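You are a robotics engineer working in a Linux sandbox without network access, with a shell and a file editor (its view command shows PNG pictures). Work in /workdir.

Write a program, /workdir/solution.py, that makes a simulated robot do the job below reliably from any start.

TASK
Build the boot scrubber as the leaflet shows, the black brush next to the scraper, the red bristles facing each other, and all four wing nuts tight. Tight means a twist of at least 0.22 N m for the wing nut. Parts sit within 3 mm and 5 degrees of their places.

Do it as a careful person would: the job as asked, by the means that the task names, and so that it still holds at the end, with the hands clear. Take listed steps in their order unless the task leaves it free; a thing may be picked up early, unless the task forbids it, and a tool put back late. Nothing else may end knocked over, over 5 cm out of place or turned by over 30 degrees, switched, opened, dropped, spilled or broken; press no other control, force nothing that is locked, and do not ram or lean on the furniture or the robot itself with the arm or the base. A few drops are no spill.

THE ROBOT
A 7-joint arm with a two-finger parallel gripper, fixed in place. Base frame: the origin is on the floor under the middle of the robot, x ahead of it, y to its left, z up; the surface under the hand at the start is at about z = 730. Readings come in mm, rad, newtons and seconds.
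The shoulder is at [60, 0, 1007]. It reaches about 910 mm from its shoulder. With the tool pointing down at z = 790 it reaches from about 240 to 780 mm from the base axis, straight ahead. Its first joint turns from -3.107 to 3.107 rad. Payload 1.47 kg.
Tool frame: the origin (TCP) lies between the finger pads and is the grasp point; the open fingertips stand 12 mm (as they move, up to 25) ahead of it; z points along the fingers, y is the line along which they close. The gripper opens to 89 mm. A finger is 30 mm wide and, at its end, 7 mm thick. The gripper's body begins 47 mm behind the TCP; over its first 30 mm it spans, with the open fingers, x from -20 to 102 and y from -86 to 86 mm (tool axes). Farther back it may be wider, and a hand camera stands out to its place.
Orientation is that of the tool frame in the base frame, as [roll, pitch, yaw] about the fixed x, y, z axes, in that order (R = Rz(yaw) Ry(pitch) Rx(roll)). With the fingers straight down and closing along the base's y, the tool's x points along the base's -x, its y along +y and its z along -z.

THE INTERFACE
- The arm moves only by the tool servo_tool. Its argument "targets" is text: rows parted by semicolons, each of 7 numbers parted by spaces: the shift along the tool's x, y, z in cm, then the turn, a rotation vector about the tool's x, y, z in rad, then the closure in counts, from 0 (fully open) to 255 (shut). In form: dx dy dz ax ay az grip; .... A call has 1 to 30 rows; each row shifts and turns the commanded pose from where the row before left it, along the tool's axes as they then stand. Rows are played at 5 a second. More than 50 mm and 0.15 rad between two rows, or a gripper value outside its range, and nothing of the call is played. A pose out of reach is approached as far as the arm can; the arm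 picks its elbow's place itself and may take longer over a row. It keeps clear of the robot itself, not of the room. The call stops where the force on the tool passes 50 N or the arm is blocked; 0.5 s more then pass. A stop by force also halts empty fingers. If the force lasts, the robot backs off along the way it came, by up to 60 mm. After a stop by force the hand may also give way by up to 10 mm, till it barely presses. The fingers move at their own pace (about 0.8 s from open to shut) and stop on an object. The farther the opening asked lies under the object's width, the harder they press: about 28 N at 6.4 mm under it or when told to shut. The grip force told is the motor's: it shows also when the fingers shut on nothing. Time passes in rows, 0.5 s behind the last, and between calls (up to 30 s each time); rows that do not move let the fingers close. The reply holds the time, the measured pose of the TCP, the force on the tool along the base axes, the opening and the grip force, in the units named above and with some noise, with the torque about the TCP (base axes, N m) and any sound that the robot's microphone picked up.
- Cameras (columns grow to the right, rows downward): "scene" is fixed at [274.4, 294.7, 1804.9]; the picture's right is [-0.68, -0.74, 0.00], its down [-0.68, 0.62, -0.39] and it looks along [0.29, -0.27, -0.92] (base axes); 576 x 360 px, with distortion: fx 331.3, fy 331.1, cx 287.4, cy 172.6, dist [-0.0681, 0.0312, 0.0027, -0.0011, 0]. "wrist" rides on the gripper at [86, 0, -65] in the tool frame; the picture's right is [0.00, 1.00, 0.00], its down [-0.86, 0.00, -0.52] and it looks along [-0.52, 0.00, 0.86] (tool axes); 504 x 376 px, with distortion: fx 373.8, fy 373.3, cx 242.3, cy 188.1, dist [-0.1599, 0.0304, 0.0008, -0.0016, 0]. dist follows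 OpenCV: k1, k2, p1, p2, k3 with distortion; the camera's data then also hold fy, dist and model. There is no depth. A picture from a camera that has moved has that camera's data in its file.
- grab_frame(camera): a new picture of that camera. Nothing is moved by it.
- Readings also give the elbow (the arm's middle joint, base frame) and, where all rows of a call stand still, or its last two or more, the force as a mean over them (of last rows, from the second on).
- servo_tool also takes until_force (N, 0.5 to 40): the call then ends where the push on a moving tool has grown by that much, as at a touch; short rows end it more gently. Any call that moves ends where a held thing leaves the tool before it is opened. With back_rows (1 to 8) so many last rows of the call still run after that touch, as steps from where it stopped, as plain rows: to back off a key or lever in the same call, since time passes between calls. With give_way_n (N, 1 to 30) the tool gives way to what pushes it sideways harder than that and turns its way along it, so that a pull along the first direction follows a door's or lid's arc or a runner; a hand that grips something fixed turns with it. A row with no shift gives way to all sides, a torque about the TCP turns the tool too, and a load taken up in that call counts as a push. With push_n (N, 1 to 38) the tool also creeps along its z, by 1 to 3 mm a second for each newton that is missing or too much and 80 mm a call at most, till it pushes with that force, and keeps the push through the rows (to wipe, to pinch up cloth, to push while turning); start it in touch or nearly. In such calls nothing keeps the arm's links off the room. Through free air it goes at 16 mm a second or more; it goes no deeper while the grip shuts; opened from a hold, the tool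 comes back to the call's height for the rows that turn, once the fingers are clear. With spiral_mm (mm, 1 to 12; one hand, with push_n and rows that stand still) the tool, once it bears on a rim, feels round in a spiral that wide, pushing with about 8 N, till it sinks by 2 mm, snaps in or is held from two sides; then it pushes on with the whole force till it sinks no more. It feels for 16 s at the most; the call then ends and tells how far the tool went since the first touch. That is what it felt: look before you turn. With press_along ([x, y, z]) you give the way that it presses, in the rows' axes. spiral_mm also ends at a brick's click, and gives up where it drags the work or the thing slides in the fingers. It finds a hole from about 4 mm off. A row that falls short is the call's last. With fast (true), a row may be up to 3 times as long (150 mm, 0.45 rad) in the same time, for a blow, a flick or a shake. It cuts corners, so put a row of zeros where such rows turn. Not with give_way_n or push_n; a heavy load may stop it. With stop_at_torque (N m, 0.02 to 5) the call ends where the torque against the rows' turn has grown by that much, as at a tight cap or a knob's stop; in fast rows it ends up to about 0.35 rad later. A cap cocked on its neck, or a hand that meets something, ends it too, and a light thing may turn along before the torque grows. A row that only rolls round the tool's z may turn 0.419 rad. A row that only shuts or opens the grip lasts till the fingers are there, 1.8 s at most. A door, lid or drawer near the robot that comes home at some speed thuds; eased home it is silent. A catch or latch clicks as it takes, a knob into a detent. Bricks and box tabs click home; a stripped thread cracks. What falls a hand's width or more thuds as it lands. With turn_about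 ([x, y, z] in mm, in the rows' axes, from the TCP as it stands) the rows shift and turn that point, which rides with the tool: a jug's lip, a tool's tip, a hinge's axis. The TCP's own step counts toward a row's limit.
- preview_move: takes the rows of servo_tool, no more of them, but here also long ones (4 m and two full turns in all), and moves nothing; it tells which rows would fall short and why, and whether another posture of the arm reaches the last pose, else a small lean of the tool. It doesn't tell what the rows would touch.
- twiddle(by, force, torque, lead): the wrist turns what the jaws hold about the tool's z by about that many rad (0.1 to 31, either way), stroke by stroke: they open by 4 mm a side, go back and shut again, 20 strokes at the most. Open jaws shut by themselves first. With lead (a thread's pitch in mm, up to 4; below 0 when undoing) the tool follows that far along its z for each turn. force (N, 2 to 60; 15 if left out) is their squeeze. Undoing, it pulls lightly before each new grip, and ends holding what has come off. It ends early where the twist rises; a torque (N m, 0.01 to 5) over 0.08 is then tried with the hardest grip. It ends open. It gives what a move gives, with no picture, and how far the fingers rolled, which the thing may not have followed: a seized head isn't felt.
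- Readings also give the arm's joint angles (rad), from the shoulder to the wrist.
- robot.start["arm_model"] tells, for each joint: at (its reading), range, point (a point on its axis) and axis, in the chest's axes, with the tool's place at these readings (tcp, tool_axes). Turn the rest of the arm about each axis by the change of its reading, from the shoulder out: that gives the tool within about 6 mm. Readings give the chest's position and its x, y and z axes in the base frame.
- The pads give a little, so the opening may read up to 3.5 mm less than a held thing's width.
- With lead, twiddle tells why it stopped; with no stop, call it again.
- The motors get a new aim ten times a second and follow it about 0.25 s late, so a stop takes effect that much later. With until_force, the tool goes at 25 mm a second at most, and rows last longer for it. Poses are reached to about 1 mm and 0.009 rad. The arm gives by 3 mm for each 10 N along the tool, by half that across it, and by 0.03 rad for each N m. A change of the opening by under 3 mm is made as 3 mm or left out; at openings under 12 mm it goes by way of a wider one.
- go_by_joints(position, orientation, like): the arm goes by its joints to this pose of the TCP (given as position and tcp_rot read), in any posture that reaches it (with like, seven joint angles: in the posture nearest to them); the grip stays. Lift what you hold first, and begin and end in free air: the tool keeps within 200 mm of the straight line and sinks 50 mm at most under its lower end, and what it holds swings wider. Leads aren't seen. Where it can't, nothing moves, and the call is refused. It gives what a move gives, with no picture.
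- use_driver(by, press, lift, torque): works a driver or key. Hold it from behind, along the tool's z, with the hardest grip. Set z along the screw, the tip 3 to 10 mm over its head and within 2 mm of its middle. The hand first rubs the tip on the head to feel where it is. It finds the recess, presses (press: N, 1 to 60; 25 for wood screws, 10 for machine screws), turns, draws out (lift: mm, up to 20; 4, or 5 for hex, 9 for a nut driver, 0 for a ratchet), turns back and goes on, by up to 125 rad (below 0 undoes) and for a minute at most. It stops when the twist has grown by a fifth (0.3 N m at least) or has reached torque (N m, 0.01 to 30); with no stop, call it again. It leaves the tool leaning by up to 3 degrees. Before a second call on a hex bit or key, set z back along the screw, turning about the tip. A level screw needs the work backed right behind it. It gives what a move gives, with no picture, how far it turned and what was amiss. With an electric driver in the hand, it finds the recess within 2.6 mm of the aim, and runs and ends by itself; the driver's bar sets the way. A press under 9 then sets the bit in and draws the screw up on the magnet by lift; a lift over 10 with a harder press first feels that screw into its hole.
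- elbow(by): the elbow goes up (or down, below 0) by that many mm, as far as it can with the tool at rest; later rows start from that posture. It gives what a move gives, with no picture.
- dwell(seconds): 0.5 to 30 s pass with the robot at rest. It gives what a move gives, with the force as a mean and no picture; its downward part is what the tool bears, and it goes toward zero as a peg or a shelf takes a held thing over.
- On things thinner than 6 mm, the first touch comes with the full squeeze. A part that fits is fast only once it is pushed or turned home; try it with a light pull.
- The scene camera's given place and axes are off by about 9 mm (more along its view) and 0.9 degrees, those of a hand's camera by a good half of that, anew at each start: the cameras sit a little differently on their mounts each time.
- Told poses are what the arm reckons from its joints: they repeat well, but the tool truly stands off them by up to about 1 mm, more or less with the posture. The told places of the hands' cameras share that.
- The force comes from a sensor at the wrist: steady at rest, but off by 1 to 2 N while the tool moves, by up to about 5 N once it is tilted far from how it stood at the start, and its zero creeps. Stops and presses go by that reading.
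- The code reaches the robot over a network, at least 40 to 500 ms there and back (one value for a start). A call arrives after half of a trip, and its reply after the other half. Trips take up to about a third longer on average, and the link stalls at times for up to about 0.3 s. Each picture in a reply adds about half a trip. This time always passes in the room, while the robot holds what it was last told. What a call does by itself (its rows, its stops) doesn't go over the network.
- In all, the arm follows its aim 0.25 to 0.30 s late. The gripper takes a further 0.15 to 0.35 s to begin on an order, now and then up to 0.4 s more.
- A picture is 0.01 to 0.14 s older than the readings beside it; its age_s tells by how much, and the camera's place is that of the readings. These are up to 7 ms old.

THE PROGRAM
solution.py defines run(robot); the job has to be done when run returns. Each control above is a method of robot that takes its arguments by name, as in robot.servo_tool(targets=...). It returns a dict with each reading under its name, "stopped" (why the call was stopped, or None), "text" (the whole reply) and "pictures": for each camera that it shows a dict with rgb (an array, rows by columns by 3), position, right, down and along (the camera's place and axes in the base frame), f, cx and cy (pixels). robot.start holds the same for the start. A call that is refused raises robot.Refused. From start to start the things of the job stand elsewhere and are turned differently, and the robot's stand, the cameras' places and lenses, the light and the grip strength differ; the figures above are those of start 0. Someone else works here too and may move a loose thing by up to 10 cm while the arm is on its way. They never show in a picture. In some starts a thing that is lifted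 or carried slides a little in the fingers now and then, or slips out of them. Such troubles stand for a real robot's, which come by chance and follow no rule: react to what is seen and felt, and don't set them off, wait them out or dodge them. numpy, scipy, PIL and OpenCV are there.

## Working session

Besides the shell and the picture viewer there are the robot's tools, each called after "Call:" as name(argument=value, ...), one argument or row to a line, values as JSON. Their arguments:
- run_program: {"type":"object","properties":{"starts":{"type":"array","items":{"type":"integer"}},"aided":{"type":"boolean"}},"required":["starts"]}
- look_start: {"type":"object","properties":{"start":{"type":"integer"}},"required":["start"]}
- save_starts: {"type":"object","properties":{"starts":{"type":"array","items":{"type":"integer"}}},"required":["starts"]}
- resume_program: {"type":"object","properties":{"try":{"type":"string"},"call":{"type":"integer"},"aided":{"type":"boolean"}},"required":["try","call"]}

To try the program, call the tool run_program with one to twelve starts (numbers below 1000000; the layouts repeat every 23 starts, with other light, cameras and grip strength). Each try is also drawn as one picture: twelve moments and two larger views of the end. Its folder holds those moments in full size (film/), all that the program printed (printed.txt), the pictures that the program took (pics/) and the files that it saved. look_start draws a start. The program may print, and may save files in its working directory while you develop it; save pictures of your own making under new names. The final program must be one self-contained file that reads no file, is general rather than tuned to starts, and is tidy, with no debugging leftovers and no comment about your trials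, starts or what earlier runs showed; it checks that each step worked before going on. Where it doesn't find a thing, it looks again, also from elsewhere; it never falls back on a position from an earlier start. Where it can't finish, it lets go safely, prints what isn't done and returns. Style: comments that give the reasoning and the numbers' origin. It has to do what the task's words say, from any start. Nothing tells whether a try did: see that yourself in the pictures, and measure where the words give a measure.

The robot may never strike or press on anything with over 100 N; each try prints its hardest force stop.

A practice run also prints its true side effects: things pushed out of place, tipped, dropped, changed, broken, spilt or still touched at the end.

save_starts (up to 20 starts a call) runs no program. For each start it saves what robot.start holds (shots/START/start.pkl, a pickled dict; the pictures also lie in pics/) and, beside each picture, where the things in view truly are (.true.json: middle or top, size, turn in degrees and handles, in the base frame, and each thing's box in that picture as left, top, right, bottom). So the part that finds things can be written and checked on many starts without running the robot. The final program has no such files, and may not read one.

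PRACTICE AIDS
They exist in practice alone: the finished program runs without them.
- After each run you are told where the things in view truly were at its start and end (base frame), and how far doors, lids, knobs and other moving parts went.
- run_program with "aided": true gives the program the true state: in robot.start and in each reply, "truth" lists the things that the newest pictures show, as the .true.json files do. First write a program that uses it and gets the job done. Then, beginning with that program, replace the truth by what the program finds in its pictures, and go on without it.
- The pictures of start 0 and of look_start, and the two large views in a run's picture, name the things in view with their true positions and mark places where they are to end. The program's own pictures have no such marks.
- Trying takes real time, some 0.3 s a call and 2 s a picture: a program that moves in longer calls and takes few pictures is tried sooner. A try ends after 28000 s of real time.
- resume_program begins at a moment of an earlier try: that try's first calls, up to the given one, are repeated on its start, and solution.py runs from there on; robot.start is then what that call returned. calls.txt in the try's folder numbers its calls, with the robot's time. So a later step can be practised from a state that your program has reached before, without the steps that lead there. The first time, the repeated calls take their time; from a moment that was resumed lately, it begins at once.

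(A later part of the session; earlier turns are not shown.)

```bash
cd /workdir/dev; cat p5_*.py
```

```text
# ----------------------------------------------------------------------------------------
# The arm
# ----------------------------------------------------------------------------------------
STRETCH = 639.0    # shoulder to wrist; the elbow is straight, and locks, at about 645
MOST_FOLDED = 2.75    # rad at the elbow; from about 3 on, the wrist comes too near the arm's own foot
FULLY_OPEN = 89.0
STILL = np.zeros(6)


class Trouble(Exception):
    """A step did not work, and has to be begun anew."""


class GiveUp(Exception):
    """The job cannot be finished."""


def pointing(yaw, tilt=0.0):
    """Fingers down with the camera towards `yaw`, then tilted so that the camera rises."""
    return turn(Z, yaw) @ turn(Y, -tilt) @ turn(X, 180)


def rolling(angle):
    """Steps that roll the hand about its axis; a row may roll by 0.419 rad."""
    count = int(abs(angle) / 0.41) + 1
    return [np.r_[0, 0, 0, 0, 0, angle / count]] * count


class Kinematics:
    def __init__(self, start):
        model, chest = start["arm_model"], pose(start["chest position"], np.array(start["chest axes"]).T)
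        self.home, self.limits = np.array(model["at"]), np.array(model["range"])
        self.points, self.axes = carry(chest, model["point"]), unit(np.array(model["axis"]) @ chest[:3, :3].T)
        self.tool = chest @ pose(model["tcp"], rotation_of(vector_of(np.array(model["tool_axes"]).T)))
        self.shoulder = self.points[1]
        wrist = carry(inverse(self.tool), self.points[5])
        self.hand_length, self.wrist_offset = -wrist[2], np.hypot(*wrist[:2])

    def forward(self, joints):
        """The tool's pose, and a point on each joint's axis with its direction."""
        T, points, axes = np.eye(4), [], []
        for point, axis, angle in zip(self.points, self.axes, joints - self.home):
            points.append(T[:3, :3] @ point + T[:3, 3])
            axes.append(T[:3, :3] @ axis)
            R = rotation_of(axis * angle)
            T = T @ pose(point - R @ point, R)
        return T @ self.tool, np.array(points), np.array(axes)

    def stretch(self, T):
        """An estimate of the distance from shoulder to wrist, which lies beside the tool's axis."""
        flange = carry(inverse(T), self.shoulder) + self.hand_length * Z
        return np.hypot(np.hypot(*flange[:2]) - self.wrist_offset, flange[2])

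    def drawn_in(self, T):
        """The pose moved level towards the robot, as far as the reach needs."""
        inward = pose(2 * unit((self.shoulder - T[:3, 3]) * (1, 1, 0)))
        while self.stretch(T) > STRETCH - 9 and T[0, 3] > 300:
            T = inward @ T
        return T

    def solve(self, T, near=None, spare=0.0):
        """Joint angles for a pose with the elbow up, or None if it is not in reach with so many mm to spare."""
        if self.stretch(T) > STRETCH - spare + 5:
            return None
        wrist = carry(T, -self.hand_length * Z) - self.shoulder
        azimuth = np.arctan2(wrist[1], wrist[0])
        roll = azimuth - np.arctan2(T[0, 1], -T[1, 1])
        joints = np.array([azimuth, 0.4, 0, 1.5, 0, 1, roll] if near is None else near, float)
        for _ in range(40):
            reached, points, axes = self.forward(joints)
            error = np.r_[(T[:3, 3] - reached[:3, 3]) / 300, vector_of(T[:3, :3] @ reached[:3, :3].T)]
            J = np.vstack([np.cross(axes, reached[:3, 3] - points).T / 300, axes.T, 0.03 * np.eye(7)[2]])
            step = np.linalg.solve(J.T @ J + 1e-4 * np.eye(7), J.T @ np.r_[error, -0.03 * joints[2]])
            if np.linalg.norm(step) < 2e-3:
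                break
            joints += step * min(1, 0.4 / abs(step).max())
        if near is None:
            joints[6] = (joints[6] + np.pi) % (2 * np.pi) - np.pi
        margin = 0.08 + spare / 60
        inside = (joints > self.limits[:, 0] + margin).all() and (joints < self.limits[:, 1] - margin).all()
        comfortable = np.linalg.norm(points[5] - self.shoulder) < STRETCH - spare and 0.5 < joints[3] < MOST_FOLDED - spare / 60
        return joints if inside and comfortable and np.linalg.norm(error) < 2e-3 else None


class Arm:
    """The robot's controls, in terms of the tool poses that go with the hand camera's pictures."""

    def __init__(self, robot):
        self.robot, self.kinematics = robot, Kinematics(robot.start)
        self.mount, self.balance = STATED_MOUNT, np.ones(3)
        # The readings stand off those poses by a millimetre or two, which every picture measures.
        self.offsets, self.closure = [np.zeros(3)], 0
        self.take(robot.start)
        # The commanded pose, and whether it had to be guessed from the reading since the last move by the joints.
        self.aim, self.adrift = self.reading, False

    def take(self, reply):
        self.reading = pose(reply["position"], Rotation.from_euler("xyz", reply["tcp_rot"]).as_matrix())
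        self.joints, self.opening = np.array(reply["joint angles"]), reply["grip_width"]
        self.force, self.torque = np.array(reply["wrist_force"]), np.array(reply["wrist_torque"])
        self.squeeze, self.stopped = reply["gripper_force"], reply["stopped"]
        self.clock = reply["clock"]  #DEV

    @property
    def offset(self):
        return pose(np.mean(self.offsets[-6:], 0))

    @property
    def tool(self):
        return self.offset @ self.reading

    @property
    def target(self):
        """The commanded pose; unlike the reading it is free of the joints' play."""
        return self.offset @ self.aim

    def picture(self):
        view = View(self.robot.grab_frame(camera="wrist")["pictures"]["wrist"], self.opening, self.mount, self.balance)
        self.offsets.append(view.tool[:3, 3] - self.reading[:3, 3])
        keep(view)  #DEV
        return view

    def rows(self, steps, **options):
        """Play steps: shifts and turns (mm and rad, in the tool's axes), or openings. True if they ran to their end."""
        for first in range(0, len(steps), 30):
            path, rows = [self.aim], []
            for step in steps[first:first + 30]:
                if np.isscalar(step):
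                    self.set_opening(step)
                    step = STILL
                path += [nudged(path[-1], step * share) for share in (0.25, 0.5, 0.75, 1)]
                rows.append(" ".join(f"{value:.5f}" for value in (*step[:3] / 10, *step[3:])) + f" {self.closure}")
            self.take(self.robot.servo_tool(targets="; ".join(rows), **options))
            if self.stopped:    # the commanded pose is then as far along the rows as the tool got
                self.aim = min(path, key=lambda T: np.linalg.norm(step_between(T, self.reading) * (1, 1, 1, 50, 50, 50)))
            else:
                self.aim = path[-1]
            if np.linalg.norm((self.aim - self.reading)[:3, 3]) > 2.5 and "push_n" not in options: log('     astray', (self.reading - self.aim)[:3, 3], self.force, len(rows), options, bool(self.stopped))  #DEV
            if self.adrift or "push_n" in options or np.linalg.norm((self.aim - self.reading)[:3, 3]) > 18:
                self.aim, self.adrift = self.reading, True
            if self.stopped:
                return False
        return True

    def steps_to(self, goal, pace, eased=True):
        """A straight way from the commanded pose, at most `pace` mm and 0.14 rad a row."""
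        start = self.target
        way, twist = goal[:3, 3] - start[:3, 3], step_between(start, goal)[3:]
        count = int(max(np.linalg.norm(way) / pace, np.linalg.norm(twist) / 0.14) * (1.6 if eased else 1)) + 1
        shares = np.linspace(0, 1, count + 1)
        if eased:
            shares = (1 - np.cos(np.pi * shares)) / 2
        path = [pose(start[:3, 3] + way * s, start[:3, :3] @ rotation_of(twist * s)) for s in shares]
        return [step_between(a, b) for a, b in zip(path, path[1:])]

    def move(self, goal, pace=45, **options):
        """Go straight to a pose where nothing should be in the way."""
        if not self.rows(self.steps_to(goal, pace, eased=not options), **options):
            raise Trouble(f"a move was stopped ({self.stopped})")

    def feel(self, goal, force, pace=1.0):
        """Go straight towards a pose; True if a touch ended the move."""
        return not self.rows(self.steps_to(goal, pace, eased=False), until_force=force)

    def swing_to(self, goal, joints):
        """Go to a pose by the joints; False if the robot finds no way there."""
        asked = inverse(self.offset) @ goal
        try:
            self.take(self.robot.go_by_joints(position=asked[:3, 3].tolist(), like=joints.tolist(),
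                                              orientation=Rotation.from_matrix(asked[:3, :3]).as_euler("xyz").tolist()))
        except self.robot.Refused:
            log('   swing refused', goal[:3, 3], attitude(goal), self.joints.round(2).tolist(), joints.round(2).tolist())  #DEV
            return False
        self.aim, self.adrift = self.reading if self.stopped else asked, bool(self.stopped)
        if self.stopped:
            raise Trouble(f"a move was stopped ({self.stopped})")
        return True

    def set_opening(self, millimetres):
        """The fingers take up this opening during the next move."""
        self.closure = int(np.clip(round((FULLY_OPEN - millimetres) / 0.349), 0, 255))

    def grip(self, millimetres):
        self.rows([millimetres])
```

```bash
cd /workdir/dev; cat p6_*.py
```

```text
# ----------------------------------------------------------------------------------------
# Choosing grasps. The hand always comes and goes from above, so a map of heights tells
# whether there is room for it.
# ----------------------------------------------------------------------------------------
RELEASE = 9.0    # mm by which the fingers open to let go
SPARE = 4.0    # mm of reach that a plan leaves for later corrections
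WRIST_RADIUS = 55.0
FINGER_POINTS = [np.vstack([PADS[s].points[::2], BLADES[s].points[::2], KNUCKLES[s].points, skin(LINKS[s], 5), skin(ELBOWS[s], 5)])
                 for s in (0, 1)]
BODY_POINTS = np.vstack([skin(solid, 11) for solid in GRIPPER_BODY])
PAD_FACE = np.array([(x, 0, z) for x in np.linspace(-15, 15, 31) for z in np.linspace(-40, 0, 41)])


def finger_points(tool, opening):
    return np.vstack([carry(frame, points) for frame, points in zip(finger_frames(tool, opening), FINGER_POINTS)])


class Relief:
    CORNER, SHAPE = np.array([150.0, -850.0]), (950, 1700)    # one cell a millimetre

    def __init__(self, bodies, floor):
        self.heights, self.widened = np.full(self.SHAPE, floor, np.float32), {}
        for solid, T in bodies:
            corners = carry(T, solid.corners)[:, :2] - self.CORNER
            low, high = (np.clip(c, 0, self.SHAPE).astype(int) for c in (corners.min(0), corners.max(0) + 2))
            cells = np.stack(np.meshgrid(np.arange(low[0], high[0]), np.arange(low[1], high[1]), indexing="ij"), -1)
            planes = solid.planes @ inverse(T)
            slope = np.where(abs(planes[:, 2]) < 1e-6, 1e-6, planes[:, 2])
            z = -((cells + self.CORNER) @ planes[:, :2].T + planes[:, 3]) / slope
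            top, bottom = z[..., slope > 0].min(-1), z[..., slope < 0].max(-1)
            patch = self.heights[low[0]:high[0], low[1]:high[1]]
            np.maximum(patch, np.where(top > bottom, top, floor), out=patch)

    def under(self, points, margin):
        """The greatest height within `margin` mm of each point."""
        if margin not in self.widened:
            shape = cv2.MORPH_ELLIPSE if margin < 10 else cv2.MORPH_RECT
            self.widened[margin] = cv2.dilate(self.heights, cv2.getStructuringElement(shape, (2 * margin + 1,) * 2))
        i, j = np.clip(points[..., :2] - self.CORNER + 0.5, 0, np.array(self.SHAPE) - 1).astype(int).T
        return self.widened[margin][i, j].T

    def room(self, points, margin):
        return (points[:, 2] - self.under(points, margin)).min()

    def hand_room(self, tool, opening):
        """How far the hand could sink before its fingers touch, or its body comes within 5 mm of anything."""
        return min(self.room(finger_points(tool, opening), 2), self.room(carry(tool, BODY_POINTS), 6) - 5)


# A way to hold a part: the tool's pose, the part's width there, and the opening to arrive with. With a
# `grounded` one the fingertips feel for the ground to get enough of the part. A `rough` one may shift the
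# part as it closes, and is only good for laying it elsewhere.
Grasp = namedtuple("Grasp", "tool width opening cost grounded rough", defaults=(False, False))
# A grasp, and where the part is taken with it: its place in the scrubber, or a spot to be put down at.
Plan = namedtuple("Plan", "grasp goal final")
# A part that can't be gripped where it is gets pushed along the ground: the tool's first pose, its way from
# there, and the pose in which that should leave the part.
Shove = namedtuple("Shove", "tool way result")


def pinch(frame, yaw, tilt, width, low, high, roll=0, back=0):
    """The tool's pose that closes along the frame's y, with the pads centred on its heights from low to high."""
    hand = turn(X, roll) @ pointing(yaw, tilt)
    faces = np.vstack([carry(hand, PAD_FACE + s * (width / 2 + 8) * Y) for s in (-1, 1)])
    bottom = faces[:, 2].min()
    x = faces[faces[:, 2] - bottom <= high - low, 0].mean()
    y = np.tan(np.radians(roll)) * (bottom + (high - low) / 2)
    return frame @ shift(-x, y, low - bottom) @ hand @ shift(back, 0, -fingertip(width))


def lean_of(part):
    """Degrees from standing as it is built in; a tube may stand on either end."""
    lean = degrees_between(part.T[:3, 2], Z)
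    return min(lean, 180 - lean) if part.kind is TUBE else lean


def stood_up(part):
    """The pose of a part after it has righted itself."""
    axis = part.T[:3, 2]
    return pose(part.middle, rotation_of(swing(axis, Z * np.sign(axis[2]))) @ part.T[:3, :3]) @ pose(-part.kind.middle)


def level_frame(point, across):
    return pose(point) @ turn(Z, np.degrees(np.arctan2(-across[0], across[1])))


def grasps_of_long_part(part, ground):
    # Middle and width across, the heights for the fingertips, the highest that the pads can press on, and
    # the farthest grip from the middle.
    y, width, lows, high, farthest = {
        BROWN: (0, 40, (6, 11.5), 20, 54), BLACK: (0, 40, (6, 11.5), 20, 54), SCRAPER: (0, 4, (25, 32), 44, 18),
        SIDE: (13.5, 57, (12, 18), 31, 72), STRIP: (0, 28, (-3,), 3, 55)}[part.kind]
    grounded = part.kind is STRIP and part.T[2, 3] - ground < 5
    offsets = range(-farthest, farthest + 1, 11 if part.kind is STRIP else 18)
    for offset, yaw, tilt in itertools.product(offsets, (0, 180), range(-30, 31, 5)):
        frame, cost = part.T @ shift(offset, y), abs(tilt) + 0.4 * abs(offset) + 0.8 * max(0, abs(offset) - 36)
        for room, extra in ((18, 0), (10, 15)):
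            if abs(tilt) <= (5 if part.kind is STRIP else 30):
                for low in lows:
                    yield Grasp(pinch(frame, yaw, tilt, width, 0 if grounded else low, high), width, width + room,
                                cost + extra + 5 * (low - lows[0]), grounded)
            if part.kind is STRIP and abs(tilt) <= 5 and not grounded:
                # Beside a built-in side brush there is only room for a hand that leans away from it.
                for roll in (-11, -8, -5, 5, 8, 11):
                    low = -3 - 0.45 * abs(roll) - 0.2 * abs(tilt)
                    yield Grasp(pinch(frame, yaw, tilt, width, low, 3 - low, roll), width, width + room,
                                cost + extra + 4 * abs(roll) + 2 * abs(tilt))
        if part.kind in (BROWN, BLACK) and lean_of(part) < 5 and tilt % 10 == 0 and abs(offset) <= 36:
            # Beyond the reach of an upright hand, it leans sideways and takes the brush by its edges.
            for roll in (-32, -26, -20, -14, -8, 8, 14, 20, 26, 32):
                yield Grasp(pinch(frame, yaw, tilt, 44, 2.5, 30, roll), 44, 70, 100 + cost + 2 * abs(roll), rough=True)


def grasps_of_tube(part, ground):
    if lean_of(part) < 45:
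        frame = part.T if part.T[2, 2] > 0 else part.T @ TUBE.twins[1]
        for yaw, tilt, room in itertools.product(range(0, 360, 15), (0, 10, 20), (18, 10)):
            yield Grasp(pinch(frame @ turn(Z, yaw - heading(frame)), 0, tilt, 20, 20, 36), 20, 20 + room, tilt + 18 - room)
    else:
        axis = part.T[:3, 2]
        for way, tilt, room in itertools.product((-1, 1), (-25, -20, -15, 0, 20), (18, 10)):
            # The end towards the camera will be its top, and is held so that the fingers stay off the ground then.
            frame = level_frame(part.middle + 5 * way * axis, np.cross(Z, way * axis))
            yield Grasp(pinch(frame, 0, tilt, 20, -8, 2), 20, 20 + room, abs(tilt + 22) + 18 - room)
    yield from rough_grasps(part, ground)


def grasps_of_nut(part, ground):
    if lean_of(part) < 25:
        # Flat on both wings, just above the boss.
        for yaw, tilt in itertools.product((0, 180), (0, 3, -3, 6, -6, 9, -9)):
            yield Grasp(pinch(part.T, yaw, tilt, 3, 11.5, 20), 3, 18, 2 * abs(tilt))
    tips = carry(part.T, WING_TIPS)
    span = tips[1] - tips[0]
    if abs(span[2]) < 22 and lean_of(part) > 25:
        # From wing tip to wing tip. One of them lies on the ground, so the pads' whole edge has to.
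        width, depth = np.hypot(*span[:2]) + 1, tips[:, 2].min() - tips[:, 2].mean() - 5
        for yaw, skew, back, room in itertools.product((0, 180), (0, -10, 10), (9, 0, -9), (12, 7)):
            frame = level_frame(tips.mean(0), span) @ turn(Z, skew)
            yield Grasp(pinch(frame, yaw, 0, width, depth, 5, back=back), width, width + room,
                        30 + 2 * abs(skew) + 12 - room + (9 - back) / 2, grounded=True)
    yield from rough_grasps(part, ground)


def rough_grasps(part, ground):
    """Any level pinch that gets a small part out of a tight place."""
    points = carry(part.T, part.kind.filling + part.kind.middle)
    flattest = part.T[:3, 2] if abs(part.T[2, 2]) < 0.7 else part.T[:3, 0]
    bottom, top = max(points[:, 2].min(), ground) + 1.5, points[:, 2].max()
    for yaw, skew in itertools.product((0, 90, 180, 270), (0, -15, 15, -30, 30)):
        frame = level_frame(part.middle * (1, 1, 0), flattest) @ turn(Z, yaw + skew)
        x, y, z = carry(inverse(frame), points).T
        for back, low in itertools.product((0, -8, 8, -13, 13), np.arange(bottom, top - 5, 3.5)[:5]):
            beside, pressed = y[(abs(x - back) < 17) & (z > low - 2)], y[(abs(x - back) < 13) & (z > low + 2.5)]
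            if len(pressed) > 0.2 * len(points) and np.ptp(pressed) > np.ptp(beside) - 3:
                width, middle = np.ptp(pressed) + 1, (pressed.min() + pressed.max()) / 2
                tool = frame @ shift(back, middle, low + fingertip(width)) @ pointing(0)
                yield Grasp(tool, width, width + 12, 100 + abs(skew) + abs(back) + 3 * (low - bottom), rough=True)


class Planner:
    # How far a part may be let go above its seat: the rest of its way is guided.
    DROP = {BROWN: 5.5, BLACK: 5.5, SCRAPER: 3, TUBE: 16, SIDE: 6, STRIP: 9, NUT: 2}

    def __init__(self, scene, kinematics, part, tool, failed=()):
        """`tool` is where the hand is now, and `failed` are its poses in the grasps that came to nothing."""
        self.scene, self.kinematics, self.part, self.tool, self.failed = scene, kinematics, part, tool, failed
        self.floor = scene.board[2, 3] + TABLE_TOP
        self.bodies = (scene.standing(but=part) + [(solid, scene.base) for solid in BASE_FLATS]
                       + [(solid, scene.board) for solid in BOARD_FLATS])
        self.others, self.everything = Relief(self.bodies, self.floor), Relief(self.bodies + part.bodies, self.floor)

    def reachable(self, tool, spare=SPARE):
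        """Whether the arm can take a pose, and rise from it: the last joint turns on the way, and may run out."""
        kinematics = self.kinematics
        joints = kinematics.solve(tool, spare=spare)
        if joints is None or self.others.room(kinematics.forward(joints)[1][5:], 45) < WRIST_RADIUS:
            return False
        above = kinematics.drawn_in(shift(z=max(40, self.scene.base[2, 3] + 160 - tool[2, 3])) @ tool)
        return kinematics.solve(above, joints, spare / 2) is not None

    def grasps(self, rough):
        """The ways in which the hand can get at the part, cheapest first."""
        part, found = self.part, []
        source = {TUBE: grasps_of_tube, NUT: grasps_of_nut}.get(part.kind, grasps_of_long_part)
        for grasp in source(part, self.scene.ground(part.middle)):
            if grasp.rough and not rough and part.kind.small:
                break
            if grasp.rough != rough or self.kinematics.stretch(grasp.tool) > STRETCH - SPARE:
                continue
            room = min(self.everything.hand_room(grasp.tool, grasp.opening), self.others.hand_room(grasp.tool, grasp.width))
            if grasp.grounded and -6.5 < room < 1:
                grasp = grasp._replace(tool=shift(z=-room) @ grasp.tool)
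                if not self.gets_enough(grasp):
                    continue
            elif room < 1:
                continue
            else:
                grasp = grasp._replace(grounded=False)
            narrow = self.everything.room(finger_points(grasp.tool, grasp.opening), 5) < -2
            failures = sum(np.linalg.norm(step_between(T, grasp.tool) / (8, 8, 8, 0.15, 0.15, 0.15)) < 1 for T in self.failed)
            if failures < 2:
                found.append(grasp._replace(cost=grasp.cost + 25 * narrow + 20 * failures))
        found.sort(key=lambda grasp: grasp.cost + self.detour(grasp.tool))
        return list(itertools.islice((grasp for grasp in found if self.reachable(grasp.tool)), 40))

    def detour(self, tool):
        """Keeps the choice from flitting between grasps that are about as good as each other."""
        angle = np.degrees(np.linalg.norm(step_between(self.tool, tool)[3:]))
        return min(angle, 12) + angle / 30

    def gets_enough(self, grasp):
        """Whether the pads of a grounded grasp reach down to the edges that they are to press on."""
        edges = WING_TIPS if self.part.kind is NUT else [(0, y, 0.8) for y in (-14, 14)]
        return carry(inverse(grasp.tool) @ self.part.T, edges)[:, 2].max() < fingertip(grasp.width) + 0.7

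    def drop(self, tool, width):
        """How far above its seat a part has to be let go for the hand to have room."""
        return max(0, -min(self.others.hand_room(tool, width), self.others.hand_room(tool, width + RELEASE)))

    def can_build_in(self, held, width, goal, spare=SPARE):
        tool = goal @ inverse(held)
        if degrees_between(tool[:3, 2], -Z) > 35 or self.kinematics.stretch(tool) > STRETCH - spare:
            return False
        hover = shift(z=self.scene.base[2, 3] + ENTRY[self.part.kind] + 15 - goal[2, 3]) @ tool
        return (self.drop(tool, width) <= self.DROP[self.part.kind] + (SPARE - spare) / 2
                and self.reachable(tool, spare) and self.reachable(hover, spare))

    def ways_in(self, held, width, seats):
        """The poses at its seats which the part can be given when it is held so, handiest first."""
        kind = self.part.kind
        spins = [turn(Z, angle) for angle in range(0, 360, 15)] if kind.small else [AS_IS]
        goals = [seat @ spin @ twin for seat in seats for spin in spins for twin in kind.twins[:1 if kind is NUT else 2]]
        goals.sort(key=lambda goal: self.awkwardness(goal @ inverse(held)) + np.linalg.norm(goal[:3, 3] - self.part.middle) / 4)
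        return (goal for goal in goals if self.can_build_in(held, width, goal))

    def awkwardness(self, tool):
        """Degrees by which the camera is turned from pointing away from the robot."""
        return degrees_between(tool[:3, 0] * (1, 1, 0), (tool[:3, 3] - self.kinematics.shoulder) * (1, 1, 0))

    def free_spots(self):
        """A few level places with room all round, near the robot and within the board's width."""
        spots = carry(self.scene.board, [(x, y, 0) for x in range(-300, -120, 15) for y in range(-300, 301, 20)])
        spots[:, 2] = self.scene.ground(spots)
        reach = 40 if self.part.kind.small else int(self.part.kind.radius) + 12
        level = self.others.under(spots, reach) < spots[:, 2] + 1
        level &= np.all([self.scene.ground(spots + 0.8 * reach * way) == spots[:, 2] for way in COMPASS], 0)
        for kind in filter(self.scene.missing, self.scene.last_seen):    # what is lost from sight may still lie there
            level &= np.linalg.norm(spots - self.scene.last_seen[kind], axis=1) > reach + kind.radius
        handy, chosen = self.part.middle * (0, 0.7, 0) + 480 * X, []
        for spot in sorted(spots[level], key=lambda spot: np.linalg.norm((spot - handy)[:2])):
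            if all(np.linalg.norm(spot - other) > 15 + 10 * len(chosen) for other in chosen):    # ever farther apart
                chosen.append(spot)
        return chosen

    def unhandiness(self, goal, held, lean):
        """Degrees by which a way of putting the part down is off the one that suits the next grasp best."""
        if self.part.kind.small and lean > 45:    # the camera has to be on the side of its top for standing it up
            return self.awkwardness(goal @ turn(Y, -90))
        # A side brush only goes in one way round, so it is laid crosswise, to be taken from either end.
        return abs(self.awkwardness(goal @ inverse(held)) - 90 * (self.part.kind is SIDE))

    def ways_down(self, held, width, spots, leans):
        """Poses on the spots in which the held part can be put down, leaning by one of the given angles."""
        kind, current = self.part.kind, self.part.T
        up = -Z if kind is TUBE and (held[0, 2] < 0 if lean_of(self.part) > 45 else current[2, 2] < 0) else Z
        righting = swing(current[:3, :3] @ up, Z)
        if lean_of(self.part) > 150:    # on its head: over about the line of closing, so that the camera rises
            righting = np.linalg.norm(righting) * (current @ inverse(held))[:3, 1]
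        for lean, spot in itertools.product(leans, spots):
            if abs(lean - lean_of(self.part)) < 1 and np.linalg.norm((spot - self.part.middle)[:2]) < 45:
                continue    # that would change nothing
            rotation = pose(rotation=rotation_of(righting - unit(righting) * np.radians(lean)) @ current[:3, :3])
            goals = []
            for yaw in range(0, 360, 20):
                goal = turn(Z, yaw) @ rotation
                corners = carry(goal, kind.corners)
                goals.append(pose(spot - (*carry(goal, kind.middle)[:2], corners[:, 2].min())) @ goal)
            for goal in sorted(goals, key=lambda goal: self.unhandiness(goal, held, lean)):
                tool = goal @ inverse(held)
                if tool[2, 0] < -0.7:    # the camera would be under the fingers
                    return
                if self.drop(tool, width) < 1.5 and self.reachable(tool):
                    yield goal

    def leans(self, rough):
        """The leans to put the part down at: the first ones leave it standing, the last only lay it elsewhere."""
        lean = lean_of(self.part)
        if not self.part.kind.small or lean < 25:
            return [(0,), (lean,)]
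        if lean > 150:
            return [(lean - 60, lean - 45, lean - 30)]
        # A nut stands up by itself from 45 degrees, a tube from 29.
        return [(lean,)] if rough else [(15, 20, 25) if self.part.kind is NUT else (0, 5), (lean,)]

    def slid(self, contact, way):
        """The part's pose after a point of it has been pushed along a way, or None if that way is not free."""
        part, kind, ground = self.part, self.part.kind, self.scene.ground
        inner = np.vstack([solid.points for solid in kind.solids])
        inner -= 3 * np.sign(inner - kind.middle)
        floors = ground(carry(part.T, [kind.middle] if kind.small else kind.corners))
        T, contact = part.T, carry(inverse(part.T), contact)
        for _ in range(10):    # the friction under it acts at about half its radius; the fingers don't slide on it
            middle = carry(T, kind.middle)
            lever = np.cross(Z, carry(T, contact) - middle) / (kind.radius / 2)
            drift = np.linalg.solve(np.eye(3) + np.outer(lever, lever), way / 10)
            T = pose(middle + drift, rotation_of(Z * (lever @ drift) / (kind.radius / 2))) @ pose(-middle) @ T
            if self.others.under(carry(T, inner), 0).max() > floors.max() + 1:
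                return None
        if ground(carry(T, kind.corners)).min() < floors.min():    # it would fall off the board
            return None
        return T if kind.small else self.scene.settled(kind, T, np.zeros(2))

    def pushing(self, contact, way):
        """The tool's pose behind a point of the part, from which the tips of the shut fingers can push it along a way."""
        ahead, heights = unit(way), carry(self.part.T, self.part.kind.corners)[:, 2]
        # The fingertips lead: fingers that leaned over the part would tip it up.
        for tilt, (half, sense) in itertools.product(range(0, 46, 5), ((0, 1), (180, -1))):
            hand = pointing(np.degrees(np.arctan2(ahead[1], ahead[0])) + half, sense * tilt)
            tips = carry(hand, [(x, 0, fingertip(0)) for x in (-15, 15)])
            hand = pose(contact * (1, 1, 0) - tips[np.argmax(tips @ ahead)] * (1, 1, 0) - tips[:, 2].min() * Z) @ hand
            for height in np.arange(heights.min() + 2, heights.max() - np.ptp(tips[:, 2]) - 4, 3):
                tools = (pose(height * Z - ahead * back) @ hand for back in range(0, 45, 3))
                tool = next((T for T in tools if self.everything.hand_room(T, 0) > 1), None)
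                if tool is not None:
                    path = [pose(ahead * s) @ tool for s in np.linspace(-4, np.linalg.norm(way) + 5, 10)]
                    if all(self.others.hand_room(T, 0) > 1 for T in path) and self.reachable(path[0]) and self.reachable(path[-1]):
                        return path[0]
        return None

    def shove(self):
        """The shortest shove that leaves the part where the hand can get at it. Pushed near an end, a long part swivels."""
        part, kind = self.part, self.part.kind
        start, everything = part.T, self.everything
        if kind.small:
            pushes = [(part.middle, turn(Z, yaw)[:3, 0]) for yaw in range(0, 360, 45)]
        else:
            (_, low, _), (end, high, _) = kind.corners.min(0), kind.corners.max(0)
            pushes = [(carry(start, (x, y, kind.middle[2])), turn(Z, heading(start) + yaw)[:3, 0])
                      for x in (end - 16, 16 - end, 0) for y, yaw in ((low, 90), (high, -90))]
        for distance, (contact, ahead) in itertools.product((30, 45, 60, 80), pushes):
            result = self.slid(contact, distance * ahead)
            if result is None:
                continue
            part.T = result
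            self.everything = Relief(self.bodies + part.bodies, self.floor)
            handy = any(grasp.cost < 45 for grasp in self.grasps(rough=False))
            part.T, self.everything = start, everything
            tool = self.pushing(contact, distance * ahead) if handy else None
            if tool is not None:
                return Shove(tool, (distance + 9) * ahead, result)
        return None

    def plan(self, seats):
        """Straight into a seat if that can be done, else by way of a free spot, else a shove; None if nothing helps."""
        grasps = self.grasps(rough=False)
        for grasp in grasps if lean_of(self.part) < 25 else []:
            for goal in self.ways_in(inverse(grasp.tool) @ self.part.T, grasp.width, seats):
                return Plan(grasp, goal, True)
        spots = self.free_spots()
        for rough in (False, True):
            grasps = self.grasps(rough) if rough else grasps
            for leans, grasp in itertools.product(self.leans(rough), grasps[:8]):
                for goal in self.ways_down(inverse(grasp.tool) @ self.part.T, grasp.width, spots, leans):
                    return Plan(grasp, goal, False)
        return None if self.part.kind is SCRAPER else self.shove()
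```

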